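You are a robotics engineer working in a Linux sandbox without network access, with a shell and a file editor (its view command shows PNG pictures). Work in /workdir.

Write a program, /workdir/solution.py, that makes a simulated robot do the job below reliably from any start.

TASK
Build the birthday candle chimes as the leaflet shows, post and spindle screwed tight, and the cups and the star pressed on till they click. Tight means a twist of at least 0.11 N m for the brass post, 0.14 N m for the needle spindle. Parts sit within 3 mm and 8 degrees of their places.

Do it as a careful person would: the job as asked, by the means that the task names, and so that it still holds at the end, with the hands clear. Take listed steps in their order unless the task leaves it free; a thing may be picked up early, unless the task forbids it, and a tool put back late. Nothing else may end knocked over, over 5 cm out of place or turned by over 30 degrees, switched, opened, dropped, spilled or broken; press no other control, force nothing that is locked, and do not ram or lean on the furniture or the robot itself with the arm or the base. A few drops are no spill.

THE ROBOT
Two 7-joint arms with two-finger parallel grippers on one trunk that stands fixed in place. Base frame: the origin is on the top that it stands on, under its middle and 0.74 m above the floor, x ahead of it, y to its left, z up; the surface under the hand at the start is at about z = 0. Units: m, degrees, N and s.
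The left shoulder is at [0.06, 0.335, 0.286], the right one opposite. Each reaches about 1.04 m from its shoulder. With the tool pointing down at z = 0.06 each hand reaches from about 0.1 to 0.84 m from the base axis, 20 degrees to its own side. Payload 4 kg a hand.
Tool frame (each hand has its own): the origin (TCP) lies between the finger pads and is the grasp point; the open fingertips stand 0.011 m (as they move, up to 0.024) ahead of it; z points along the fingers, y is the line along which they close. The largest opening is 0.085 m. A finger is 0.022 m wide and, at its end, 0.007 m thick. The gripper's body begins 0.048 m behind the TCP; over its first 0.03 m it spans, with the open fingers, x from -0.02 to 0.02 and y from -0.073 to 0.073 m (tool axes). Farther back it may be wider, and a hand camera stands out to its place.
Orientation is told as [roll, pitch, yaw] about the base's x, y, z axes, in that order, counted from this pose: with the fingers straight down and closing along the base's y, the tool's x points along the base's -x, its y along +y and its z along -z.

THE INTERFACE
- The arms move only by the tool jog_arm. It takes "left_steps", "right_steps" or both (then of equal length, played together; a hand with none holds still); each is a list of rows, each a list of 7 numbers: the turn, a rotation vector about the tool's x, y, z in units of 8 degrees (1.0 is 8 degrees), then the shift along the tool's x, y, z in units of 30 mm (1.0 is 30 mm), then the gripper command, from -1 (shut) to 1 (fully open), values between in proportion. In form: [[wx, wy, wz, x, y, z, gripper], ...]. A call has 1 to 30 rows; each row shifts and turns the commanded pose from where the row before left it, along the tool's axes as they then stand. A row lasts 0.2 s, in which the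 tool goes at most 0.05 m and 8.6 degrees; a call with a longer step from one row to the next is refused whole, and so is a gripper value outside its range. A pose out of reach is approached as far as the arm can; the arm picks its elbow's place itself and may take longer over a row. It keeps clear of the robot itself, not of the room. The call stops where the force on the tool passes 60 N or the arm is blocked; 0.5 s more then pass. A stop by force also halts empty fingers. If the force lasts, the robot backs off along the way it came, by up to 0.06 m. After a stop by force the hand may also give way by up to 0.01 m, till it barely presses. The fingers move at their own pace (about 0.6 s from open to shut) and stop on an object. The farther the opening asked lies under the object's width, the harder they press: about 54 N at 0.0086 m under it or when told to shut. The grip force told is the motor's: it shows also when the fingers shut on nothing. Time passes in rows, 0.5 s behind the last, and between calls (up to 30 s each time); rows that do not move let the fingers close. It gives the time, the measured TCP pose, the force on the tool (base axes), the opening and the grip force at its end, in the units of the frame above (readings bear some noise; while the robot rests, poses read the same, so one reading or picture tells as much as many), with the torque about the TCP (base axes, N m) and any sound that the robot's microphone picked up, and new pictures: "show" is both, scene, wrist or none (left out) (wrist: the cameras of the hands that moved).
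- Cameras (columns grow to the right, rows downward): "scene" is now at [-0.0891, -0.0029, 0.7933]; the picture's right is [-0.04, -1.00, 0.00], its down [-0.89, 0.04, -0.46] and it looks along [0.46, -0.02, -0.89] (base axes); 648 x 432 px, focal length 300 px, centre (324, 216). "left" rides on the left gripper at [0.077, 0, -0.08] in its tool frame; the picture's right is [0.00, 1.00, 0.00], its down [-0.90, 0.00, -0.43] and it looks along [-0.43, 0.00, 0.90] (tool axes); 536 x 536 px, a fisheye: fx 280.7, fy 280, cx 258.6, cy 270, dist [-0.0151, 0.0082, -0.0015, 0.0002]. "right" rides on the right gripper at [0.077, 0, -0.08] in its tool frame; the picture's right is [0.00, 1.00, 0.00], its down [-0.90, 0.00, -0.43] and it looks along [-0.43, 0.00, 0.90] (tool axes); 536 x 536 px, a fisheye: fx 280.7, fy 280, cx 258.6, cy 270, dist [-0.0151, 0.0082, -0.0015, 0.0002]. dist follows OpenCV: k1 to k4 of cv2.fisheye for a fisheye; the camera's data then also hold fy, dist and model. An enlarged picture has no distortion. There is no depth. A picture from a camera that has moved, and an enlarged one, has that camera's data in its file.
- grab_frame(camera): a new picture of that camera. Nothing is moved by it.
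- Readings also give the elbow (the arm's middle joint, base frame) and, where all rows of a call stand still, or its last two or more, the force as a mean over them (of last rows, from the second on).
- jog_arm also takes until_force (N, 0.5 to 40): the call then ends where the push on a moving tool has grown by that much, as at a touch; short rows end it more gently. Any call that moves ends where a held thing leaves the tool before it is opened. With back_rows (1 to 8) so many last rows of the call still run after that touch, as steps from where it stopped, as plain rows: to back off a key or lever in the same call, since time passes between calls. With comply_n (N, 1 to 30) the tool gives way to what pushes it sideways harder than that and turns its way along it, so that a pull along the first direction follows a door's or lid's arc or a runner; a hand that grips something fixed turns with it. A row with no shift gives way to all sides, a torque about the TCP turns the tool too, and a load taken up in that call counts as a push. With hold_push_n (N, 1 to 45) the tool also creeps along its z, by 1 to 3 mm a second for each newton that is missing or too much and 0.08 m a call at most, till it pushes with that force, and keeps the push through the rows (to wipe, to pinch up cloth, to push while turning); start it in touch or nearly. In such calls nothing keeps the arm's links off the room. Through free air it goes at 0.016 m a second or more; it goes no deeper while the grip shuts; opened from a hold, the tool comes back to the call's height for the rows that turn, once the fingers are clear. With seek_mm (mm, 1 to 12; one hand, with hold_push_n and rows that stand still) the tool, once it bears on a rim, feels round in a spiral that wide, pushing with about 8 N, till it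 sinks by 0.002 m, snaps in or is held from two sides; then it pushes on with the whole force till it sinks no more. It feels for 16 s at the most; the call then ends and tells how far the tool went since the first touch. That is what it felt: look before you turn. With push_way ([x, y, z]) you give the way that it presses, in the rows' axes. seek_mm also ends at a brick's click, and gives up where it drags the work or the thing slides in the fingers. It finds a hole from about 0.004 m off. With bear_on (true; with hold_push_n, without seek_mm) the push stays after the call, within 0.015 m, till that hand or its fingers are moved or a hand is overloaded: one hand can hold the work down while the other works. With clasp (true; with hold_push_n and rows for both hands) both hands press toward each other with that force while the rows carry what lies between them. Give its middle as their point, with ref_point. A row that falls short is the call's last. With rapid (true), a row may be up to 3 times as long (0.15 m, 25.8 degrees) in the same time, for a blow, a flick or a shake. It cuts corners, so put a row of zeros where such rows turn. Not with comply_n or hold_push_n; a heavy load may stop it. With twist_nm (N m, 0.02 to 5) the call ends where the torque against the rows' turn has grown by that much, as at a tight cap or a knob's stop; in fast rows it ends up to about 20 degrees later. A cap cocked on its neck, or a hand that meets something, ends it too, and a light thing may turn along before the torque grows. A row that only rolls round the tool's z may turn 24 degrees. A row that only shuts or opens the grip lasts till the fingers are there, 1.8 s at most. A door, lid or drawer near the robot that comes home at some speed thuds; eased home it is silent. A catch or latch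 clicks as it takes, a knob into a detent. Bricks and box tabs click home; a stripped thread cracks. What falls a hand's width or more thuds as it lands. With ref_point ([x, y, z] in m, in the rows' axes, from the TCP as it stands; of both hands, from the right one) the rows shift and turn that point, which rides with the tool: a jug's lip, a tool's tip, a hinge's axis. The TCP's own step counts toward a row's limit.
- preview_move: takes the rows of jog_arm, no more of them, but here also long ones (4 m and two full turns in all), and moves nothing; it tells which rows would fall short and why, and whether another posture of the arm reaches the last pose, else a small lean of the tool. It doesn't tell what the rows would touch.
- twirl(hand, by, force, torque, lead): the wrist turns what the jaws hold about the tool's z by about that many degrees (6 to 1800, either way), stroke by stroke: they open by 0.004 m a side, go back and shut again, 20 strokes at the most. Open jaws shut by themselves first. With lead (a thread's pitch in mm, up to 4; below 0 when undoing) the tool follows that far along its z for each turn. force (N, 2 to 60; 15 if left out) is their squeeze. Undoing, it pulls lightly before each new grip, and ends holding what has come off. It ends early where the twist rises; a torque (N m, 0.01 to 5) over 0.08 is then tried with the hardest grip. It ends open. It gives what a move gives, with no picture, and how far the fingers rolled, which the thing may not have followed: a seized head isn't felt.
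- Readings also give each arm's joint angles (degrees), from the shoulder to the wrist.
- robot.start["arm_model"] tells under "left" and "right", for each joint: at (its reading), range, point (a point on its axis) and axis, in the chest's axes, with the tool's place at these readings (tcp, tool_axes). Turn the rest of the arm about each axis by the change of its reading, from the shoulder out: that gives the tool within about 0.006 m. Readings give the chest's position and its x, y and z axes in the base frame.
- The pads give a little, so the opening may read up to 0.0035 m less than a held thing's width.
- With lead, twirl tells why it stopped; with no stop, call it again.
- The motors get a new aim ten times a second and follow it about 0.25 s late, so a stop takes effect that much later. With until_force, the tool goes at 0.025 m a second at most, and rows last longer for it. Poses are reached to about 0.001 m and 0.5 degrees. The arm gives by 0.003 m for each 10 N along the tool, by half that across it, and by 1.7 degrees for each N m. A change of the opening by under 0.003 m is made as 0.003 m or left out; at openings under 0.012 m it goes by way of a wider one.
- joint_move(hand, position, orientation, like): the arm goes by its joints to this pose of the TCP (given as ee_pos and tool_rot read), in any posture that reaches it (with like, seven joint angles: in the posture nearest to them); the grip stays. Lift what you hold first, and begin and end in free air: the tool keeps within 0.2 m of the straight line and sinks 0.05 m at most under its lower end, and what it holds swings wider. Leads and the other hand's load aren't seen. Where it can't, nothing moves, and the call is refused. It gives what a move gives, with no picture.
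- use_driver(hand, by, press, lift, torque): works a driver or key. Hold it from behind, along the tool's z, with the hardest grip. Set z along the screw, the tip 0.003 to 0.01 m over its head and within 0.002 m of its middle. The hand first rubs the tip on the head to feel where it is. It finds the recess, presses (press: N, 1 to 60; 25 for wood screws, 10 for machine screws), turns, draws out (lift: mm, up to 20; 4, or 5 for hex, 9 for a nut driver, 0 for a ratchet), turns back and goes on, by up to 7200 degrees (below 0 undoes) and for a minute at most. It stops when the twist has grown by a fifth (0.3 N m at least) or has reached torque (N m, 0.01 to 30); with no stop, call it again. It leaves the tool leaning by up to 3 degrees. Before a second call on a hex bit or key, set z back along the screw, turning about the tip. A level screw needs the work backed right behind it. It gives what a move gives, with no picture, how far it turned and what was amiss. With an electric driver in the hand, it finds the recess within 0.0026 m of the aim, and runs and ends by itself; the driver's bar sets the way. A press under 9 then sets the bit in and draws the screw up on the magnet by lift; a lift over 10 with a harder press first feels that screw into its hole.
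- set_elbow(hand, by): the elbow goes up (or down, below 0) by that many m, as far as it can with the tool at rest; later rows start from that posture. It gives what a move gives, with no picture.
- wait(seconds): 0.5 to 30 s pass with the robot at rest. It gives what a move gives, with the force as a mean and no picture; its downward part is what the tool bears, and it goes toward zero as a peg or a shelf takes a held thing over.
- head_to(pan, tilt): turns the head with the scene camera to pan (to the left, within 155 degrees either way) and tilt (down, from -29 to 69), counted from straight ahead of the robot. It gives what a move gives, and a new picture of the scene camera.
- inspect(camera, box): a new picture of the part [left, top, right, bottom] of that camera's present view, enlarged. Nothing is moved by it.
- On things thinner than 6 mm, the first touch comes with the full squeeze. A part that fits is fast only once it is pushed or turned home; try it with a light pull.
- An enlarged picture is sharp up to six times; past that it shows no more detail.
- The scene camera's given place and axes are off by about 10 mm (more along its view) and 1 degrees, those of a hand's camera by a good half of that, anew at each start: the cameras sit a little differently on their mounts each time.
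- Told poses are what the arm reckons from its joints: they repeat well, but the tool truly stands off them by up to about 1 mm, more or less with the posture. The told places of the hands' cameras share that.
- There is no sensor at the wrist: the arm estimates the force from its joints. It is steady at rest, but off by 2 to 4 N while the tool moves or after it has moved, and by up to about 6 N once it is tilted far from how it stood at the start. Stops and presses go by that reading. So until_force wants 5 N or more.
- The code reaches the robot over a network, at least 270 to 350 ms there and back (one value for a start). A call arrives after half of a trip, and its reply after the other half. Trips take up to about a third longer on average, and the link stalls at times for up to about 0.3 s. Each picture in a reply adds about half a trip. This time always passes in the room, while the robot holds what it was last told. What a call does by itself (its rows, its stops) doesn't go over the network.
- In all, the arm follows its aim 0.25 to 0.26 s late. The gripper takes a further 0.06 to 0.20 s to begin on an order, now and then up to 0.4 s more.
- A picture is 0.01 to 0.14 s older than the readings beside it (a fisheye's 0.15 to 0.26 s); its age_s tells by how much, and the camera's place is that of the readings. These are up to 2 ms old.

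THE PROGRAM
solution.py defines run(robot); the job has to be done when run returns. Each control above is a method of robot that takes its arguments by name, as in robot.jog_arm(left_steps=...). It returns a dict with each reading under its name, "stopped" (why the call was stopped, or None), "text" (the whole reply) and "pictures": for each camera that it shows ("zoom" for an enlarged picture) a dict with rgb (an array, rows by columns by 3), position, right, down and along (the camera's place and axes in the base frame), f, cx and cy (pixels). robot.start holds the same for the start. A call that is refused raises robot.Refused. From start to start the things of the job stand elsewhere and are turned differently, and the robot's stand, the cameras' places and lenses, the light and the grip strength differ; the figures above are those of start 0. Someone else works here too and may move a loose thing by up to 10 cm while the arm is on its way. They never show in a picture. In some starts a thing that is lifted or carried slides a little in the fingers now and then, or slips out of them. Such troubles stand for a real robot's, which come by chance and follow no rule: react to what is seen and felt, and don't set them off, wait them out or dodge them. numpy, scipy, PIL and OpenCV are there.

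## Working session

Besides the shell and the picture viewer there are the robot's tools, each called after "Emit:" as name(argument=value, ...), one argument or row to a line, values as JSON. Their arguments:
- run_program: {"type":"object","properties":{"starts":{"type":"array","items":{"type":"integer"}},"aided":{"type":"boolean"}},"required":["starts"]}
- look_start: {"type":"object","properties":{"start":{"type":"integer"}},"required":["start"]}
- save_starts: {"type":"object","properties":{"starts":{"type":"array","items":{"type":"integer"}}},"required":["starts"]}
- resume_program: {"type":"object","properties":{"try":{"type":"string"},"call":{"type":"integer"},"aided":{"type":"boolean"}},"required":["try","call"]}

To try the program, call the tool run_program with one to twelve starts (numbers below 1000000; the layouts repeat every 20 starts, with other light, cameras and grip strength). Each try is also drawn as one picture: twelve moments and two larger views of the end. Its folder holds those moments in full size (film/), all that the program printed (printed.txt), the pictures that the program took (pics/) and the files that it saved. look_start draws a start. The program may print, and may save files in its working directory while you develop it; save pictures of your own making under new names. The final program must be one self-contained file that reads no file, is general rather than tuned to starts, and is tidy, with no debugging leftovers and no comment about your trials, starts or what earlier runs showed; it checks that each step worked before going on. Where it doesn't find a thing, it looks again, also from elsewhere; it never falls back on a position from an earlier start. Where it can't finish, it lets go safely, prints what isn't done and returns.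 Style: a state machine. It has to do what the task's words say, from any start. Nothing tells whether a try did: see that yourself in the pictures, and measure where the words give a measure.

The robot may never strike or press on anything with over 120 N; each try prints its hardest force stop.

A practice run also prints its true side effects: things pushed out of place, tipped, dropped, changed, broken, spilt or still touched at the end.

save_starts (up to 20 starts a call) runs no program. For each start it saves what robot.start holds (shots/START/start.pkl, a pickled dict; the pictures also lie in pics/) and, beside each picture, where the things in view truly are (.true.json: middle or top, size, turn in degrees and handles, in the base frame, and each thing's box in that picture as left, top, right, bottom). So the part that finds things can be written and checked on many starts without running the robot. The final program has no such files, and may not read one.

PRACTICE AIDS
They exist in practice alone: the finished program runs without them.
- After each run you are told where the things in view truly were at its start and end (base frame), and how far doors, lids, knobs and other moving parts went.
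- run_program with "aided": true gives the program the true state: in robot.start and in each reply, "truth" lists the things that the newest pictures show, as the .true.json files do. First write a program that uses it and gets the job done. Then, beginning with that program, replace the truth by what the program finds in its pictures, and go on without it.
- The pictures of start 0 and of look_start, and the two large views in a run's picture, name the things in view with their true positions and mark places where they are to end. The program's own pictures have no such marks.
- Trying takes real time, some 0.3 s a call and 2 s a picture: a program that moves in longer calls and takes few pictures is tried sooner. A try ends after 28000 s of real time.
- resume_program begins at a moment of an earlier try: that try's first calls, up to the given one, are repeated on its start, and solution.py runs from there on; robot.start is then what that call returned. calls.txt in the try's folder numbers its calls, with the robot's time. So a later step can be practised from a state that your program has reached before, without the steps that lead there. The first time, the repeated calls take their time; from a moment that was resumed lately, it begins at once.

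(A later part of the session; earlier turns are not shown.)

```bash
cd /workdir && cat dev/src/a_head.py dev/src/g_hand.py
```

```text
"""Builds the birthday candle chimes.

The hand cameras find each part by matching its outline. A planner picks a grasp that is clear of
the surroundings both where the part lies and where it goes. A state machine works through the
leaflet's steps and checks each of them before it goes on.

Poses are 4 x 4 matrices in the base frame, in metres. Shapes are written in millimetres, with z
up from the part's foot.
"""
import contextlib
import copy
import functools
import itertools
import math
import re
from collections import namedtuple
from dataclasses import dataclass, field, replace
from enum import Enum

import cv2
import numpy as np
from numpy.linalg import inv, norm
from scipy.optimize import least_squares
from scipy.spatial.transform import Rotation

MM = 0.001
X, Y, Z = np.eye(3)
HERE = np.eye(4)
DOWN = np.diag([-1.0, 1, -1, 1])


# Poses

def rot(axes, degrees):
    return Rotation.from_euler(axes, degrees, degrees=True).as_matrix()


def frame(place=(0, 0, 0), turn=HERE[:3, :3]):
    pose = np.eye(4)
    pose[:3, :3], pose[:3, 3] = turn, place
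    return pose


def turned(axes, degrees):
    return frame(turn=rot(axes, degrees))


def apply(pose, points):
    return np.asarray(points) @ pose[:3, :3].T + pose[:3, 3]


def unit(vectors):
    return vectors / (norm(vectors, axis=-1, keepdims=True) + 1e-12)


def raised(pose, height):
    return frame(height * Z) @ pose


def nudge(pose, twist):
    """The pose shifted and turned about its own origin, along the axes it is given in."""
    return frame(pose[:3, 3] + twist[:3], Rotation.from_rotvec(twist[3:]).as_matrix() @ pose[:3, :3])


def between(a, b):
    """The twist that nudges pose a into pose b."""
    return np.r_[b[:3, 3] - a[:3, 3], Rotation.from_matrix(b[:3, :3] @ a[:3, :3].T).as_rotvec()]


def wrap(degrees, period=360):
    return (degrees + period / 2) % period - period / 2


def heading(vector):
    return np.degrees(np.arctan2(vector[1], vector[0]))


def angle(a, b):
    return np.degrees(np.arctan2(norm(np.cross(a, b), axis=-1), (a * b).sum(-1)))


def swing(a, b):
    """The least turn, as a rotation vector, that takes direction a to direction b."""
    return unit(np.cross(a, b)) * np.radians(angle(a, b))


def tipped(pose, a, b):
    """The pose with the least turn about its origin that takes direction a to direction b."""
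    return nudge(pose, np.r_[0, 0, 0, swing(a, b)])


def apart(a, b):
    """How many mm and degrees two poses differ by."""
    twist = between(a, b)
    return norm(twist[:3]) / MM, np.degrees(norm(twist[3:]))


def ring(radius, degrees):
    turn = np.radians(degrees)
    return np.c_[radius * np.cos(turn), radius * np.sin(turn)]


# The hands

NEAR = 35  # how many mm short of a part the hand stops for a last look
LIFT = 0.03  # how far a part is lifted straight up before it is carried


class Trouble(Exception):
    """Something did not go as planned."""


class Cramped(Trouble):
    """An arm has no room to go on."""


def fingertip(opening):
    """How many mm the fingertips stand ahead of the TCP."""
    return np.interp(opening, [21, 38, 60, 85], [23.5, 22.7, 19.1, 10.9])


class Hand:
    """Boxes in the tool's frame that hold the hand between two openings, its load and all that is behind them.

    A box is given by its least and greatest x, its least and greatest y to either side, and its front.
    """

    def __init__(self, closed, opened, load=None):
        inner, outer, tip = closed / 2, opened / 2, fingertip(closed)
        boxes = [(-11, 11, inner, outer + 7.5, tip), (-7.5, 7.5, inner, outer + 14, tip - 6.5),
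                 (-14, 14, inner, outer + 32, tip - 38), (-22, 22, -77, 77, -46),
                 (-58, 102, -20, 20, -78), (-42, 42, -42, 42, -95), (-47, 82, -52, 52, -126)]
        self.boxes = np.array(boxes, np.float32) * MM
        if load is not None:
            (left, _, _), (right, side, front) = load.min(0), np.maximum(load, load * [1, -1, 1]).max(0)
            self.boxes = np.vstack([self.boxes, np.float32([left, right, -side, side, front])])
        self.corners = np.array([(x, side * y, box[4]) for box in self.boxes
                                 for x in box[:2] for y in box[2:4] for side in (1, -1)])

    def corners_at(self, tools):
        return self.corners @ np.swapaxes(tools[..., :3, :3], -1, -2) + tools[..., None, :3, 3]

    def gaps(self, tools, points):
        """For each pose of the tool, how far the nearest of the points lies outside the boxes."""
        gaps, points = [], np.float32(points.T)
        for some in np.array_split(np.float32(tools), len(tools) // 20 + 1):
            x, y, z = np.moveaxis(np.swapaxes(some[:, :3, :3], 1, 2) @ (points - some[:, :3, 3:]), 1, 0)
            y = np.abs(y)
            outside = (functools.reduce(np.maximum, (x0 - x, x - x1, y0 - y, y - y1, z - front))
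                       for x0, x1, y0, y1, front in self.boxes)
            gaps.append(np.maximum(functools.reduce(np.minimum, outside), -0.41 - z).min(1, initial=1))
        return np.concatenate(gaps)

    def way_up(self, tool, obstacles):
        """The pose, or one behind it, from which the hand rises best clear of things, and the gap that it keeps."""
        backs = np.array([tool @ at(0, 0, -distance) for distance in range(0, 101 if tool[2, 2] > -0.998 else 1, 20)])
        columns = np.array([[raised(pose, height) for height in np.arange(0, 0.2, 0.02)] for pose in backs])
        gaps = self.gaps(columns.reshape(-1, 4, 4), obstacles).reshape(len(backs), -1)
        gaps = np.minimum(gaps.min(1), np.minimum.accumulate(gaps[:, 0] - min(gaps[0, 0] - 0.008, 0)))
        best = np.minimum(gaps, 0.008).argmax()
        return backs[best], gaps[best]

    def hides(self, points, eye):
        hidden = np.zeros(len(points), bool)
        for (x0, x1, y0, y1, front), side in itertools.product(self.boxes[:4], (1, -1)):
            near, far, _ = through_box(points, eye, np.array([x0 - MM, side * (y0 - MM / 2), -0.08]),
                                       np.array([x1 + MM, side * (y1 + MM), front + MM]))
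            hidden |= far > near
        return hidden


def crowding(margin):
    """No cost from a margin of 1 upward, and an endless one where there is no margin."""
    return np.where(margin > 0, 2 * (1 - np.minimum(margin, 1)) ** 2, np.inf)


def lean_and_yaw(tool):
    lean = swing(-Z, tool[:3, 2])
    return lean, heading(Rotation.from_rotvec(-lean).apply(-tool[:3, 0]))


def stepped(start, end, shift, turn):
    """Poses on the straight way to the end, at most so many mm and degrees apart."""
    twist, (far, round_) = between(start, end), apart(start, end)
    count = max(1, math.ceil(far / shift), math.ceil(round_ / turn))
    return [nudge(start, twist * k / count) for k in range(1, count + 1)]


class Arm:
    UPPER, FORE, HAND = 0.421, 0.3145, 0.3095
    CRUISE = 0.125  # the least height of the hand and its load on their way
    AHEAD = 0.58  # how far ahead they swing at most, unless they start or end farther

    def __init__(self, robot, side):
        self.robot, self.side, self.sign = robot, side, 1 if side == "left" else -1
        self.shoulder = np.array([0.06, 0.335 * self.sign, 0.286])
        self.home = frame([0.24, 0.71 * self.sign, 0.36]) @ turned("z", 180) @ DOWN
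        self.opening, self.load, self.held = 85, None, None
        self.snapped = self.cramped = self.calibrated = False
        self.note(robot.start)
        self.lens = robot.start["pictures"][side]
        axes = Rotation.from_matrix(np.transpose([self.lens[axis] for axis in ("right", "down", "along")]))
        self.camera = inv(self.pose) @ frame(self.lens["position"], axes.as_matrix())

    def note(self, reply):
        """Takes in a reply's readings."""
        def reading(name):
            return np.array(reply[f"{self.side}_{name}"], float)

        self.pose = frame(reading("ee_pos"), rot("xyz", reading("tool_rot"))) @ DOWN
        self.width, self.squeeze = reading("width") / MM, reading("finger_force")
        self.force, self.torque = reading("contact_force"), reading("ft_torque")
        self.swivel, self.roll = self.sign * reading("joint angles")[[2, 6]]
        self.snapped |= bool(re.search(r"heard:.*(snap|click)", reply.get("text", "")))
        if self.load:
            self.load.pose = self.pose @ self.held
            if self.squeeze < 4 or self.width < self.opening + 0.5:
                lost, self.load = self.load, None
                raise Trouble(f"the {lost.kind.name} has left the fingers")

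    def close_on(self, grip):
        self.open_to(grip.width - grip.squeeze)
        if self.squeeze < 5 or abs(self.width - grip.width) > 3:
            raise Trouble(f"the fingers closed to {self.width:.0f} mm instead of {grip.width:.0f} mm")

    def take(self, part, grasp):
        """Counts the part as held. Closing has centred it between the fingers."""
        self.load, self.held = part, inv(grasp)
        self.held[[0, 2], 3] += (inv(self.pose) @ part.pose @ grasp)[[0, 2], 3]

    @property
    def hand(self):
        return Hand(self.width, self.width, apply(self.held, self.load.kind.shape.points) if self.load else None)

    # Moving

    def row(self, turn=(0, 0, 0), shift=(0, 0, 0), opening=None):
        grip = (self.opening if opening is None else opening) / 42.5 - 1
        return [float(value) for value in (*np.divide(turn, 8), *np.divide(shift, 30), grip)]

    def rows(self, path, shift, turn):
        poses = [self.pose]
        for end in path:
            poses += stepped(poses[-1], end, shift, turn)
        twists = (between(HERE, inv(a) @ b) for a, b in zip(poses, poses[1:]))
        return [self.row(np.degrees(twist[3:]), twist[:3] / MM) for twist in twists]

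    def jog(self, rows, **options):
        """Plays the rows. Tells why they were stopped, if they were."""
        for first in range(0, len(rows), 30):
            reply = self.robot.jog_arm(**{f"{self.side}_steps": rows[first:first + 30]}, **options)
            self.note(reply)
            if "out of reach" in reply["text"] or "leant on" in reply["text"]:
                self.cramped = True
                raise Cramped(f"the {self.side} arm has no room to go on")
            if reply["stopped"]:
                return reply["stopped"]
        return None

    def move(self, *path, pace=46):
        stopped = self.jog(self.rows(path, pace, 8.3))
        if not stopped and max(apart(self.pose, path[-1])) > 3:
            stopped = self.jog(self.rows(path[-1:], pace, 8.3))
        if stopped or max(apart(self.pose, path[-1])) > 5:
            raise Trouble(f"the {self.side} hand did not get there: {stopped or 'it fell short'}")

    def settle(self, goal):
        """Goes to a goal close by, and once more if it misses by much."""
        self.move(goal, pace=8)
        if norm(between(self.pose, goal)[:2]) > 0.35 * MM:
            self.move(goal)

    def feel(self, *path, pace=1.5, force=6):
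        """Goes along the path till the tool touches something. Tells whether it did."""
        return bool(self.jog(self.rows(path, pace, 2), until_force=force))

    def rolls(self, degrees):
        count = math.ceil(abs(degrees) / 23.9)
        return [self.row(turn=(0, 0, degrees / count)) for _ in range(count)]

    def lift(self, height):
        self.jog(self.rows([raised(self.pose, height)], 8, 8))

    def wheel_about(self, axis, degrees):
        """Turns the tool clockwise about an upright axis through the point, from wherever it stands."""
        self.jog(self.rows([frame(axis) @ turned("z", -degrees) @ frame(-axis) @ self.pose], 30, 8))

    def push(self, force, **options):
        """Presses straight down."""
        self.jog([self.row()] * 5, hold_push_n=force, push_way=(-self.pose[2, :3]).tolist(), **options)

    def ease(self, force):
        """Rises till the tool presses down with little more than that force."""
        for _ in range(3):
            if self.force[2] > force + 5:
                self.lift(0.25 * MM * (self.force[2] - force))

    def open_to(self, opening):
        if opening != self.opening:
            self.opening = min(opening, 85)
            self.jog([self.row()])

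    def let_go(self, opening):
        self.load = None
        self.open_to(opening)

    def back_off(self):
        self.move(self.pose @ at(0, 0, -NEAR), pace=12)

    def twist_about(self, axis):
        """The torque on the resting tool about an upright axis through the point."""
        return (self.torque + np.cross(self.pose[:3, 3] - axis, self.force))[2]

    # Finding the way

    def wrist(self, tools):
        return tools[..., :3, 3] - self.HAND * tools[..., :3, 2] - self.shoulder

    def ahead(self, tools):
        """How far ahead of the robot the hand or the wrist stands at each pose of the tool."""
        wrist = self.wrist(tools) + self.shoulder
        return np.maximum(self.hand.corners_at(tools)[..., 0].max(-1), wrist[..., 0] + 0.05)

    def wrist_angles(self, tools):
        """How far the wrist is bent and rolled when the elbow is up."""
        wrist = self.wrist(tools)
        reach, way = norm(wrist, axis=-1, keepdims=True), unit(wrist)
        along = (self.UPPER ** 2 - self.FORE ** 2 + reach ** 2) / (2 * reach)
        up = np.sqrt(np.maximum(self.UPPER ** 2 - along ** 2, 0))
        forearm = wrist - along * way - up * unit(Z - way * way[..., 2:])
        hinge = np.cross(tools[..., :3, 2], forearm)
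        return angle(forearm, tools[..., :3, 2]), heading([(hinge * tools[..., :3, k]).sum(-1) for k in (1, 0)])

    def strain(self, tools):
        """How awkward each pose of the tool is for the arm; endless where it is out of reach."""
        wrist, (bend, roll) = self.wrist(tools), self.wrist_angles(tools)
        reach, out = norm(wrist, axis=-1), wrist[..., 0] + 1j * self.sign * wrist[..., 1]
        to_other_shoulder = abs(out * np.clip((-0.67j / out).real, 0, 1) + 0.67j)
        margins = [(reach - 0.25) / 0.06, (0.73 - reach) / 0.07, (112 - bend) / 25, bend / 30, (165 - abs(roll)) / 45,
                   (abs(out) - 0.04) / 0.12, (out.real + np.maximum(out.imag - 0.1, 0)) / 0.15,
                   (to_other_shoulder - 0.11) / 0.09]
        return crowding(np.array(margins)).sum(0)

    def effort(self, tools):
        """The strain of working at each pose, which includes coming down to it."""
        above = tools.copy()
        above[..., 2, 3] = np.maximum(tools[..., 2, 3] + 0.06, 0.17)
        return (self.strain(tools) + self.strain(above)) / 2

    def arc(self, start, end, turn, via_upright):
        """Poses at cruising height or over it that carry the wrist round the shoulder, while the tool turns so far."""
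        (lean, yaw), (last_lean, _) = lean_and_yaw(start), lean_and_yaw(end)
        first, last = (complex(*self.wrist(pose)[:2]) for pose in (start, end))
        poses = []
        for share in np.linspace(0, 1, 11):
            weights = np.clip(np.array([1 - share, share]) * (1 + via_upright) - via_upright, 0, 1)
            leaning = Rotation.from_rotvec(weights @ [lean, last_lean]).as_matrix()
            pose = frame(turn=leaning @ rot("z", yaw + share * turn)) @ DOWN
            wrist = first * (last / first) ** share
            pose[:3, 3] = self.shoulder + [wrist.real, wrist.imag, 0] + self.HAND * pose[:3, 2]
            pose[2, 3] = start[2, 3] + share * (end[2, 3] - start[2, 3])
            poses.append(pose)
        poses = np.array(poses)
        ahead = self.ahead(poses)
        poses[:, 0, 3] -= (ahead - max(self.AHEAD, ahead[0], ahead[-1])).clip(0)
        poses[:, 2, 3] += (self.CRUISE - self.hand.corners_at(poses)[..., 2].min(-1)).clip(0)
        return poses

    def best_arc(self, start, end):
        """The arc that strains the arm least and keeps the wrist's roll in range."""
        def cost(option):
            poses, turn, via_upright = option
            rolls = np.unwrap(self.wrist_angles(np.concatenate([[self.pose], poses, [end]]))[1], period=360)
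            beyond = np.abs(self.roll + rolls - rolls[0]).max() - 150
            return np.minimum(self.strain(poses), 6).mean() + max(beyond, 0) / 15 + abs(turn) / 900 + 0.5 * via_upright

        least = wrap(lean_and_yaw(end)[1] - lean_and_yaw(start)[1])
        ways = itertools.product((least, least + 360, least - 360), (False, True))
        return min(((self.arc(start, end, *way), *way) for way in ways), key=cost)[0]

    def ways(self, goal, obstacles):
        """Poses that lead up, over the things and down to the goal: first at one height, then as low as they can."""
        hand, tall = self.hand, obstacles[obstacles[:, 2] > 0.09]
        start, end = (hand.way_up(pose, obstacles)[0] for pose in (self.pose, goal))
        low = self.best_arc(start, end)
        for stretch in (low[k:k + 2] for k in range(len(low) - 1)):
            for height in np.arange(0.1, 0.44, 0.02):
                stretch[:, 2, 3] = np.maximum(stretch[:, 2, 3], height)
                if hand.gaps(np.array([stretch[0], *stepped(*stretch, 25, 12)]), tall).min() > 0.015:
                    break
        level = [raised(pose, max(0, low[1:-1, 2, 3].max() - pose[2, 3])) for pose in low]
        for arc in level, low:
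            path = [self.pose]
            for pose in start, *arc, end, goal:
                if max(apart(path[-1], pose)) > 12 or pose is goal:
                    path.append(pose)
            yield path[1:]

    def attempt(self, *path, pace=30):
        """Goes along the path as far as the arm has room. Tells whether that was all the way."""
        with contextlib.suppress(Cramped):
            return not self.jog(self.rows(path, pace, 8.3))
        return False

    def rise(self, height, obstacles):
        """Goes up clear of things. Where the arm has no room for that, it edges toward the middle of its reach."""
        for _ in range(5):
            clear = self.hand.way_up(self.pose, obstacles)[0]
            if self.attempt(clear, raised(clear, max(0, height - clear[2, 3]))):
                return
            aside = frame(0.04 * unit((0.42 * X - self.wrist(self.pose)) * [1, 1, 0])) @ self.pose
            if self.hand.gaps(aside[None], obstacles)[0] < 3 * MM or not self.attempt(aside):
                return

    def unwind(self, goal, obstacles):
        """Brings the arm back into its elbow-up posture, high above the table and toward the goal."""
        self.rise(0.4, obstacles)
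        if self.pose[2, 3] < 0.3:
            raise Trouble(f"the {self.side} hand cannot rise")
        way = float(np.clip(heading(self.wrist(goal)), -50, 50))
        place = [*(self.shoulder[:2] + ring(0.42, way)[0]).tolist(), 0.4]
        self.note(self.robot.joint_move(hand=self.side, position=place, orientation=[0, 0, wrap(180 + way)],
                                        like=[-self.sign * way, 15, 0, 75, 0, 90, 0]))
        self.cramped = False

    def route(self, goal, obstacles):
        """The way to the goal, if the arm can go it."""
        if self.cramped or abs(self.swivel) > 55 and not self.load:
            self.unwind(goal, obstacles)
        for path in self.ways(goal, obstacles):
            with contextlib.suppress(self.robot.Refused):
                preview = self.robot.preview_move(**{f"{self.side}_steps": self.rows(path, 1000, 90)})
                if "every row is in reach" in preview["text"]:
                    return path
        return None

    def travel(self, goals, obstacles):
        """Goes to the first of the goals that it can reach, and tells which that is."""
        for _ in range(2):
            for number, goal in enumerate(goals):
                path = self.route(goal, obstacles)
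                if path:
                    self.move(*path)
                    return number
            self.cramped = True
        raise Trouble(f"the {self.side} arm finds no way there")

    # Looking

    def vantage(self, spot, distance, slant, yaw, lean=0):
        """The tool's pose from which the camera sees the spot so far off and so many degrees toward the fingers."""
        seen = self.camera[:3, 3] + distance * rot("y", -slant) @ Z
        return frame(spot) @ turned("yz", [-lean, yaw]) @ DOWN @ frame(-seen)

    def look(self, spot, span):
        """An enlarged picture of what lies about the spot."""
        local = apply(inv(self.pose @ self.camera), spot)
        rays = (local[:2] + ring(span / 2 * math.sqrt(2), [45, 135, 225, 315])) / max(local[2], 0.02)
        radii = np.arctan(norm(rays, axis=1, keepdims=True)) * self.lens["f"]
        pixels = unit(rays) * radii + (self.lens["cx"], self.lens["cy"])
        size = min(self.lens["rgb"].shape[:2])
        half = int(np.clip(np.abs(pixels - pixels.mean(0)).mean(), size / 12, size / 2))
        column, row = np.clip(pixels.mean(0), half, size - half).astype(int).tolist()
        reply = self.robot.inspect(camera=self.side, box=[column - half, row - half, column + half, row + half])
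        picture = reply["pictures"]["zoom"]
        return View(picture["rgb"], self.pose @ self.camera, picture["f"], (picture["cx"] - 0.5, picture["cy"] - 0.5),
                    [(Hand(self.width, self.width), self.pose)])
```

```bash
cd /workdir && cat dev/src/i_job.py
```

```text
# The job

State = Enum("State", "CALIBRATE SURVEY CHOOSE FIND PLAN APPROACH PICK CARRY INSERT SET_DOWN CHECK "
                      "PRESS SCREW TIGHTEN REVIEW INSPECT RECOVER FINISH DONE")

SEEN = 0.36  # the least score of a fit that shows a part to be there
SEARCH_ORDER = BRACKET, WHEEL, POST, CANDLE, BELL, CUP, SPINDLE, STAR
STANCES = (-95, 15, 0.27), (-30, -8, 0.27), (30, 0, 0.19), (95, 15, 0.27)  # yaw, lean and distance of a camera
RELAY = 5  # what it costs to lay a part elsewhere first
STROKE, ADVANCE = 270, 0.75 * MM  # how far the wrist rolls at a time, and how far either thread goes in that
YAWS = range(-90, 90, 15)  # by how much the base may have turned when it was pushed
TRIES = 16  # rounds without progress after which the job is given up


class Job:
    """The state machine. Each state is a method that does its work and names the next state."""

    def __init__(self, robot):
        self.robot = robot
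        self.arms = Arm(robot, "left"), Arm(robot, "right")
        self.things, self.cards = [], np.zeros((0, 3))
        self.base = self.part = self.seat = self.chosen = self.lay = None
        self.views = []
        self.surveys = self.tries = self.progress = 0

    def run(self):
        state = State.CALIBRATE
        while state is not State.DONE:
            try:
                state = getattr(self, state.name.lower())()
            except (Trouble, self.robot.Refused) as trouble:
                print(f"{state.name.lower()}: {trouble}")
                self.tries += 1
                state = State.RECOVER if self.tries < TRIES else State.FINISH

    # What is known

    def of_kind(self, kind):
        return [thing for thing in self.things if thing.kind is kind]

    def others(self, part):
        return [thing for thing in self.things if thing is not part and thing is not self.arm.load]

    def around(self, part=None):
        return Surroundings(self.others(part), self.cards)

    def assembly(self):
        return [self.base, *(thing for thing in self.things if thing.seat)]

    def shift_assembly(self, old, new):
        """Moves the base and all that is on it, as one of these things was seen to have moved."""
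        for thing in self.assembly():
            thing.pose = new @ inv(old) @ thing.pose

    def correct(self, thing, pose):
        """Takes in where a thing of the assembly was seen: the base may have slid, and the thing may have turned."""
        self.shift_assembly(HERE, frame((apply(pose, thing.kind.shape.middle) - thing.middle) * [1, 1, 0]))
        if thing.kind.period:
            thing.pose = frame(thing.pose[:3, 3], rot("z", heading(pose[:, 0])))

    def refit(self, thing, views, shift, tilt):
        """Fits a thing of the assembly. The wheel and the star are free to turn."""
        prior = known_to(shift, [tilt, tilt, 6 if thing.kind.period else 0.1], lever=thing.middle - thing.pose[:3, 3])
        others = [other for other in self.things if other is not thing]
        return max((fit(thing.kind.shape, thing.pose @ turned("z", yaw), prior, views, others)
                    for yaw in ((0, -15, 15) if thing.kind in (WHEEL, STAR) else (0,))), key=lambda found: found.score)

    def sits(self, part, view):
        found = self.refit(part, [view], 1.5, 3)
        off = apply(found.pose, part.kind.shape.middle) - part.middle
        return found.score > SEEN and norm(off) < 3 * MM and angle(found.pose[:3, 2], Z) < 8

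    def free_seats(self, step):
        seats = [Seat(step, carrier, n) for carrier in self.of_kind(step.carrier) for n in range(len(step.places))]
        return [seat for seat in seats if seat not in [thing.seat for thing in self.things]]

    def in_place(self, step):
        return [part for part in self.of_kind(step.kind) if part.seat and (part.fast or not step.hold)]

    # Getting about

    def use(self, arm):
        """Changes to that arm, after parking the other."""
        if arm is not self.arm:
            self.go(self.arm.home)
            self.arm = arm

    def go(self, *goals):
        return self.arm.travel(goals, self.around().coarse)

    def sight(self, y):
        """Looks over a stretch of the table from high above."""
        self.go(frame([0.283, y, 0.33]) @ turned("z", 180) @ DOWN)
        views = [self.arm.look([x, y + aside, 0], 0.28) for x in (0.2, 0.45) for aside in (-0.125, 0.125)]
        return Sight(views, np.array([0.33, y]), 0.27)

    def watch(self, thing, distance, lean, earlier=()):
        """Takes the camera to where it sees the thing well, and from another side than in the earlier views."""
        arm, spot, around = self.arm, thing.middle, self.around()
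        bodies = [(other.kind.shape, other.pose) for other in self.others(thing)]
        tools = np.array([arm.vantage(spot, distance + more, 0, yaw, lean)
                          for more in (0, 0.06, 0.12) for yaw in TURNS])
        eyes, marks = (tools @ arm.camera)[:, :3, 3], thing.points[::len(thing.points) // 20]
        gaps = np.minimum(arm.hand.gaps(tools, around.coarse), around.wall - arm.ahead(tools))
        costs = (arm.strain(tools) + crowding((gaps - 0.015) / 0.02) + 10 * (norm(eyes - spot, axis=1) - distance)
                 + [4 * hidden(marks, eye, bodies).mean() for eye in eyes])
        for view in earlier:
            costs += crowding(0.01 + angle(eyes - spot, view.eye - spot) / 60)
        self.go(*easiest(arm, tools, costs))

    def close_up(self, thing):
        return self.arm.look(thing.middle, max(0.07, 2.5 * thing.kind.shape.radius))

    def bases(self):
        """Looks for the base over the middle of the table, then to either side. Yields its poses and views."""
        for y in 0, 0.2, -0.2:
            for base, views in discover(BASE, 1, BASE.rests, [self.sight(y)], []):
                yield frame(base.pose[:3, 3] * [1, 1, 0], rot("z", heading(base.pose[:, 0]))), views
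        raise Trouble("the base is not to be seen")

    def find_base(self):
        for pose, views in self.bases():
            self.shift_assembly(HERE, frame((pose - self.base.pose)[:3, 3]))
            if self.follow_base(views, 12, YAWS):
                return

    def follow_base(self, views, shift, yaws=(0,)):
        """Finds the base with all that is on it, up to so many mm from where it is expected. Tells if it is there."""
        shape, prior = joined(self.assembly()), known_to([shift, shift, 0.01], [0.01, 0.01, 4])
        load = [self.arm.load] if self.arm.load else []
        fits = [fit(shape, self.base.pose @ turned("z", yaw), prior, views, load, shift * MM) for yaw in yaws]
        best = max(fits, key=lambda found: found.score - apart(found.pose, self.base.pose)[1] / 2000)
        if best.score > SEEN:
            self.shift_assembly(self.base.pose, best.pose)
        return best.score > SEEN

    def confirm(self, part, views):
        """Makes sure that the part sits in its place. If the views do not show that, it looks from other sides."""
        closer = []
        while not any(self.sits(part, view) for view in closer[-1:] or views):
            if len(closer) == 3:
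                self.part, part.pose, part.seat = part, self.refit(part, closer, 6, 15).pose, None
                raise Trouble(f"the {part.kind.name} does not sit in its place")
            self.watch(part, 0.2, 35, closer)
            self.follow_base([self.arm.look(self.base.middle, 0.22)], 8)
            closer.append(self.close_up(part))

    def take_hold(self, grip, options):
        """Puts the open hand round the seated part, at the best of the poses that the options give for an arm.

        Gives the tool's pose in the part's frame.
        """
        part, offers = self.part, [(arm, *options(arm)) for arm in self.arms]
        arm, tools, costs = min(offers, key=lambda offer: offer[2].min() + (offer[0] is not self.arm))
        self.use(arm)
        goals = easiest(arm, tools, costs)
        arm.open_to(grip.opening)
        grasp = inv(part.pose) @ goals[self.go(*(goal @ at(0, 0, -NEAR) for goal in goals))]
        found = self.refit(part, [self.close_up(part)], [2, 2, 0.7], 1)
        if found.score < SEEN - 0.1:
            raise Trouble(f"the {part.kind.name} is not where it was")
        self.correct(part, found.pose)
        self.reach_in(part.pose @ grasp)
        return grasp

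    def from_above(self, arm):
        hold = self.part.seat.step.hold
        tools = self.part.pose @ [from_the_top(hold, turn) for turn in hold.turns]
        return tools, self.around(self.part).costs(arm, hold, tools)

    def reach_in(self, tool):
        """Goes the last stretch to a part, gently."""
        arm = self.arm
        if arm.feel(tool @ at(0, 0, -0.7 * NEAR), tool, pace=2.5, force=8):
            if apart(arm.pose, tool)[0] > 3.5:
                raise Trouble("the fingers met something on their way")
            arm.move(raised(arm.pose, 0.7 * MM))

    def release(self):
        self.arm.let_go(self.arm.width + ROOM)
        self.arm.back_off()

    # States that look

    def calibrate(self):
        """Learns from pictures of the base how each hand's camera sits."""
        self.use(self.arms[1])
        self.base = Thing(BASE, next(self.bases())[0])
        self.things = [self.base]
        for arm in reversed(self.arms):
            if not arm.calibrated:
                self.use(arm)
                spot, views = self.base.middle, []
                for yaw, lean, distance in STANCES:
                    yaw += heading(arm.shoulder - spot)
                    self.go(*(arm.vantage(spot, distance + 0.02 + more, 15, yaw, lean) for more in (0, 0.05, 0.1)))
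                    views.append(arm.look(spot, 0.21))
                error, pose, scores = calibration(views, self.base.pose)
                if min(scores) < SEEN:
                    raise Trouble("the pictures of the base do not agree")
                arm.camera, arm.calibrated, self.base.pose = arm.camera @ error, True, pose
        return State.SURVEY

    def survey(self):
        """Looks over the whole table for the parts that are not known, each time from other places."""
        shift = (0, 0.1, -0.1)[self.surveys % 3]
        sights = []
        for y in (0.16, 0.48, -0.48, -0.16)[::self.arm.sign]:
            self.use(self.arms[y < 0])
            sights.append(self.sight(y + shift))
        self.cards = np.vstack([sight.card_points() for sight in sights])
        for kind in SEARCH_ORDER:
            missing = kind.count - len(self.of_kind(kind))
            rests = tuple({*kind.usual, *kind.rests}) if self.surveys else kind.usual
            for part, views in discover(kind, missing, rests, sights, self.things) if missing else []:
                part.pose = locate(kind, part.pose, views, self.things).pose
                self.things.append(part)
            if not self.surveys:
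                self.things += holders(kind, self.of_kind(kind), sights, self.things)
        self.surveys += 1
        return State.CHOOSE

    def find(self):
        """Looks down on the part and its neighbours, for they may have been moved."""
        part, kind = self.part, self.part.kind
        self.watch(part, 0.26, 0)
        wide = self.arm.look(part.middle, 0.32)
        for other in self.others(part):
            if other.kind.grip and not other.seat and norm((other.middle - part.middle)[:2]) < 0.13:
                found = locate(other.kind, other.pose, [wide], [t for t in self.others(other) if t is not part])
                other.pose = found.pose if found.score > SEEN else other.pose
        sights, others, fits = [Sight([wide], part.middle, 0.17)], self.others(part), []
        strayed = part.failures or self.surveys > 1
        fallen_in = [Thing(kind, raised(seat.pose, seat.step.loose * MM)) for seat in self.free_seats(self.seat.step)]
        guesses = [part, *(thing for thing in fallen_in if norm((thing.middle - part.middle)[:2]) < 0.03)]
        for rests in kind.usual, *([rest] for rest in kind.rests if rest not in kind.usual):
            guesses += [thing for thing, _ in discover(kind, 1, rests, sights, others)]
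            for guess in guesses[len(fits):]:
                view = self.close_up(guess)
                fits.append((locate(kind, guess.pose, [view], others), view))
            found, view = max(fits, key=lambda option: option[0].score)
            if found.score > SEEN + 0.1 and not strayed:
                break
        if found.score < SEEN:
            self.things.remove(part)
            raise Trouble(f"no {kind.name} lies where one was expected")
        part.pose, self.views = found.pose, [view]
        return State.PLAN

    def check(self):
        """Looks whether the part that was just let go sits in its place."""
        self.confirm(self.part, [self.close_up(self.part)])
        return State.CHOOSE

    def review(self):
        """Looks where the base stands, after anything that may have moved it."""
        self.watch(self.base, 0.3, 0)
        if not self.follow_base([self.arm.look(self.base.middle, 0.26)], 8, YAWS):
            self.find_base()
        return State.CHOOSE

    def inspect(self):
        """Looks the finished chimes over from three sides."""
        views = []
        for _ in range(3):
            self.watch(self.of_kind(SPINDLE)[0], 0.3, 45, views)
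            views.append(self.arm.look(self.base.middle + 0.1 * Z, 0.28))
        self.follow_base(views, 4)
        for part in self.assembly()[1:]:
            if not part.fast:
                self.confirm(part, views)
        return State.FINISH

    # States that decide

    def delay(self, arm, part):
        """How late the part's turn comes with that arm. The part at hand and any that lies on the base come first."""
        span = max(norm((thing.middle - arm.shoulder)[:2]) for thing in (part, self.base))
        urgent = part is self.part or norm((part.middle - self.base.middle)[:2]) < 0.085
        return span + 0.08 * (arm is not self.arm) + 2 * (len(part.failures) // 3) - urgent

    def choose(self):
        """Takes up the first of the leaflet's steps that is not done."""
        progress = sum(bool(thing.seat) + thing.fast for thing in self.things)
        self.tries = 0 if progress > self.progress else self.tries + 1
        self.progress, self.chosen = max(progress, self.progress), None
        if self.tries >= TRIES:
            return State.FINISH
        for step in STEPS:
            for part in self.of_kind(step.kind):
                if part.seat and step.hold and not part.fast:
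                    self.part = part
                    return State.SCREW if step.twist else State.PRESS
            seats, loose = self.free_seats(step), [part for part in self.of_kind(step.kind) if not part.seat]
            if seats and not loose:
                return State.SURVEY
            if seats:
                arm, self.part = min(itertools.product(self.arms, loose), key=lambda pair: self.delay(*pair))
                self.seat = max(seats, key=lambda seat: norm(seat.pose[:3, 3] - arm.shoulder))
                self.use(arm)
                return State.FIND
        return State.INSPECT

    def options(self, around):
        """The plans for the part, the best first. Those that only lay it elsewhere come after the good ones."""
        def cost(plan):
            return (plan.cost + (plan.arm is not self.arm) + (plan.place is None) * (RELAY + 2 * part.moves)
                    + 1.5 * sum(alike(failure, plan.grasp) for failure in part.failures))

        part = self.part
        direct = sorted((plan for arm in self.arms for plan in plans(arm, part, self.seat, around)), key=cost)
        good, poor = [plan for plan in direct if cost(plan) <= RELAY], [plan for plan in direct if cost(plan) > RELAY]
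        yield from good
        yield from sorted(poor + [plan for arm in self.arms for plan in pinches(arm, part, around)], key=cost)

    def plan(self):
        """Chooses the arm and the grasp."""
        part, around = self.part, self.around(self.part)
        for plan in self.options(around):
            self.use(plan.arm)
            goals = [part.pose @ plan.grasp] + [plan.place] * (plan.place is not None)
            if all(plan.arm.route(goal, around.coarse) for goal in goals):
                self.chosen = plan
                return State.APPROACH
        self.arm.cramped = True
        if self.tries > 3:
            self.things.remove(part)
        raise Trouble(f"there is no way to grasp the {part.kind.name}")

    # States that move a part

    def approach(self):
        """Stops short of the part and looks again, from close by."""
        part, plan, arm, others = self.part, self.chosen, self.arm, self.others(self.part)
        arm.open_to(plan.grip.opening)
        self.go(part.pose @ plan.grasp @ at(0, 0, -NEAR))
        self.views.append(self.close_up(part))
        rough = locate(part.kind, part.pose, self.views, others).pose
        prior = known_to([1, 1, 0.3], 1, lever=part.middle - rough[:3, 3])
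        found = fit(part.kind.shape, rough, prior, self.views[-1:], others, 2 * MM)
        if found.score < SEEN:
            raise Trouble(f"the {part.kind.name} is no longer there")
        part.pose = found.pose
        if np.isfinite(self.around(part).costs(arm, plan.grip, (part.pose @ plan.grasp)[None])[0]):
            return State.PICK
        if len(self.views) > 3:
            raise Trouble(f"the {part.kind.name} is hard to get at")
        return State.PLAN

    def pick(self):
        """Grips the part and lifts it clear."""
        part, plan, arm = self.part, self.chosen, self.arm
        self.reach_in(part.pose @ plan.grasp)
        arm.close_on(plan.grip)
        self.lay = righted(part, plan.grip, plan.grasp)
        arm.take(part, plan.grasp)
        for either in self.arms:
            either.snapped = False
        arm.move(raised(arm.pose, LIFT), pace=6)
        return State.SET_DOWN if plan.place is None else State.CARRY

    def carry(self):
        """Brings the part over its seat, and makes sure on the way that the base still stands where it did."""
        part, seat, arm = self.part, self.seat, self.arm
        for last in False, True:
            tools = np.array([seat.pose @ turned("z", turn) @ inv(arm.held) for turn in TURNS[spins(part.kind)]])
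            costs = self.around().costs(arm, self.chosen.grip, raised(tools, (seat.step.loose + 2) * MM))
            top = max(thing.points[:, 2].max() for thing in self.assembly())
            height = max(top + 0.015 - seat.pose[2, 3], (seat.step.entry + 25) * MM, 0.06 * (seat.carrier is self.base))
            self.go(*(raised(goal, height) for goal in easiest(arm, tools, costs)))
            if last or self.follow_base([arm.look(seat.carrier.middle, 0.22)], 8):
                return State.INSERT
            self.find_base()

    def aim(self):
        """Sees how the part sits in the fingers and where its carrier stands. Gives the part's pose in its seat."""
        part, seat, arm, carrier = self.part, self.seat, self.arm, self.seat.carrier
        view, lever = self.close_up(part), apply(arm.pose, 0.018 * Z) - part.pose[:3, 3]
        still, slid = (fit(part.kind.shape, part.pose, known_to(shift, turn, arm.pose, lever), [view], reach=reach * MM)
                       for shift, turn, reach in [([1, 0.3, 0.7], [0.7, 3, 0.7], 3), ([5, 0.4, 5], [1, 15, 1], 8)])
        found = slid if slid.score > still.score + 0.08 else still
        if found.score > SEEN - 0.1:
            part.pose, arm.held = found.pose, inv(arm.pose) @ found.pose
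        wobble = 2 if carrier.kind in (BRACKET, WHEEL) else 0.2
        found, pose = self.refit(carrier, [self.close_up(carrier)], [2, 2, 0.5], wobble), seat.pose
        if found.score > SEEN - 0.1:
            self.correct(carrier, found.pose)
            pose = found.pose @ seat.step.places[seat.number]
        spin = heading((inv(pose) @ tipped(part.pose, part.pose[:3, 2], Z))[:, 0])
        return pose @ turned("z", spin - wrap(spin, 90) * bool(part.kind.period))

    def insert(self):
        """Lowers the part into its seat by touch. Where it catches on the rim, it feels round for the way in."""
        part, seat, step, arm = self.part, self.seat, self.seat.step, self.arm
        caught = (step.loose + max(2.5, 0.35 * (step.entry - step.loose))) * MM
        for _ in range(3):
            arm.move(raised(arm.pose, (seat.pose - part.pose)[2, 3] + (step.entry + 15) * MM), pace=15)
            pose = self.aim()
            tool = pose @ inv(arm.held)
            arm.settle(raised(tool, (step.entry + 3) * MM))
            arm.feel(raised(tool, (step.loose - 4) * MM))
            if (part.pose - pose)[2, 3] > caught or step.entry - step.loose < 4:
                arm.push(8, seek_mm=3)
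            if (part.pose - pose)[2, 3] < caught:
                yaw = heading((pose if part.kind.period else seat.pose)[:, 0])
                arm.load, part.seat = None, seat
                part.pose = frame(seat.pose[:3, 3] + step.loose * MM * Z, rot("z", yaw))
                self.release()
                return State.CHECK
        raise Trouble(f"the {part.kind.name} does not go in")

    def set_down(self):
        """Lays the held part down in the open, to take it up in a better way."""
        arm = self.arm
        self.part = arm.load
        self.part.moves += 1
        goals = lay_downs(arm, self.arms, self.lay, self.seat, self.around())
        goal = goals[self.go(*(raised(goal, 0.02) for goal in goals))]
        arm.feel(raised(goal, -3 * MM))
        self.release()
        return State.REVIEW

    # States that fasten a part

    def clicked(self):
        return any(arm.snapped for arm in self.arms)

    def press(self):
        """Presses the part down harder and harder till it clicks. A cup that was not heard is tried with a pull."""
        part, hold = self.part, self.part.seat.step.hold
        self.take_hold(hold, self.from_above)
        arm = self.arm
        arm.close_on(hold)
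        idle = arm.force[2]
        for force in 12, 22, 32, 45:
            if not self.clicked():
                arm.push(force)
        if not self.clicked():
            arm.feel(raised(arm.pose, -4 * MM), pace=0.7, force=8)
        arm.ease(idle)
        part.fast = self.clicked()
        if not part.fast and part.kind is CUP:
            part.fast = arm.feel(raised(arm.pose, 4 * MM), pace=0.7, force=5)
            arm.feel(raised(arm.pose, -5 * MM), pace=0.7, force=10)
        if part.fast:
            part.pose[2, 3] = part.seat.pose[2, 3]
        if part.kind is STAR:
            self.square_star()
        self.release()
        if not part.fast:
            raise Trouble(f"the {part.kind.name} did not click")
        return State.CHOOSE

    def square_star(self):
        """Turns the held star, and the wheel with it, to stand along the bracket."""
        star, arm = self.part, self.arm
        turn = wrap(heading(self.of_kind(BRACKET)[0].pose[:, 0]) - heading(star.pose[:, 0]), 180)
        if abs(arm.roll - turn) > 160:
            turn -= math.copysign(180, turn)
        arm.jog(arm.rolls(-turn))
        for thing in star, star.seat.carrier:
            thing.pose = thing.pose @ turned("z", turn)

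    def screw(self):
        """Runs the part down what is left of its thread, in long strokes with a grip that slips when it is down."""
        part, hold = self.part, self.part.seat.step.hold
        strokes = round((part.pose - part.seat.pose)[2, 3] / ADVANCE)
        if strokes:
            grasp = self.take_hold(hold, self.from_above)
            arm = self.arm
            for _ in range(strokes):
                arm.jog(arm.rolls(-STROKE / 2 - arm.roll))
                arm.move(frame((part.pose @ grasp)[:3, 3], tipped(arm.pose, arm.pose[:3, 2], -Z)[:3, :3]))
                arm.close_on(hold)
                arm.jog([arm.row(shift=(0, 0, 1))] + arm.rolls(STROKE + np.degrees(1 / hold.width)))
                arm.open_to(hold.opening)
                part.pose = raised(part.pose, -ADVANCE)
            arm.move(arm.pose @ at(0, 0, -60), pace=15)
        return State.TIGHTEN

    def tighten(self):
        """Turns the part by its collar till the twist is well over what is asked."""
        part, step = self.part, self.part.seat.step
        grip, (tools, costs) = replace(step.kind.grip, squeeze=9), grasps(step.kind, (0, 25, 30, 35))

        def strokes(arm):
            spots = self.around(part).costs(arm, grip, part.pose @ tools, costs)
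            return part.pose @ tools, np.mean([np.roll(spots, turns, 0) for turns in range(4)], 0)

        grasp = self.take_hold(grip, strokes)
        arm, idle = self.arm, []
        for _ in range(4):
            for turn in range(0, 13, 3):
                arm.move(part.pose @ turned("z", -turn) @ grasp)
                idle.append(arm.twist_about(part.middle))
            arm.close_on(grip)
            part.fast = self.twists(np.mean(idle) + step.twist + 0.13)
            if part.fast:
                self.release()
                return State.REVIEW
            arm.open_to(grip.opening)
            arm.move(*(part.pose @ turned("z", -turn) @ grasp for turn in range(40, -1, -8)))
        part.pose = raised(part.pose, ADVANCE)
        raise Trouble(f"the {part.kind.name} still turns")

    def twists(self, torque):
        """Turns the held part in small steps, bearing down so that the base stays. Tells if the torque is reached."""
        arm, axis, readings, reached = self.arm, self.part.middle, [], False
        arm.lift(-2.5 * MM)
        while len(readings) < (6 if reached else 12):
            arm.wheel_about(axis, 3)
            readings.append(arm.twist_about(axis))
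            reached |= sum(readings[-3:]) / 3 > torque and len(readings) >= 3
        arm.lift(2.5 * MM)
        return reached

    # States that end

    def recover(self):
        """Gets the hand clear and free, then lets the job go on from what is known."""
        arm, part = self.arm, self.part
        arm.note(self.robot.wait(seconds=1))
        if self.chosen:
            part.failures.append(self.chosen.grasp)
            self.chosen = None
        if arm.load:
            arm.attempt(raised(arm.pose, LIFT), pace=8)
            return State.SET_DOWN
        if arm.squeeze > 4:
            arm.open_to(arm.width + ROOM)
        if part and not part.seat:
            height = (part.points[:, 2] - ground(self.things, part.points)).min()
            part.pose = raised(part.pose, -height * (height > 0.02))
        arm.rise(min(arm.pose[2, 3] + 0.05, 0.3), self.around().coarse)
        return State.REVIEW if all(arm.calibrated for arm in self.arms) else State.CALIBRATE

    def finish(self):
        """Lets go, takes the hand away and tells what is not done."""
        arm = self.arm
        with contextlib.suppress(Trouble, self.robot.Refused):
            if arm.load:
                arm.feel(raised(arm.pose, -arm.pose[2, 3]), pace=3)
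        with contextlib.suppress(Trouble, self.robot.Refused):
            if arm.squeeze > 4:
                self.release()
        with contextlib.suppress(Trouble, self.robot.Refused):
            self.go(arm.home)
        for step in STEPS:
            missing = step.kind.count - len(self.in_place(step))
            if missing:
                print(f"Not done: {step.kind.name}, {missing} of {step.kind.count}.")
        return State.DONE


def run(robot):
    Job(robot).run()
```

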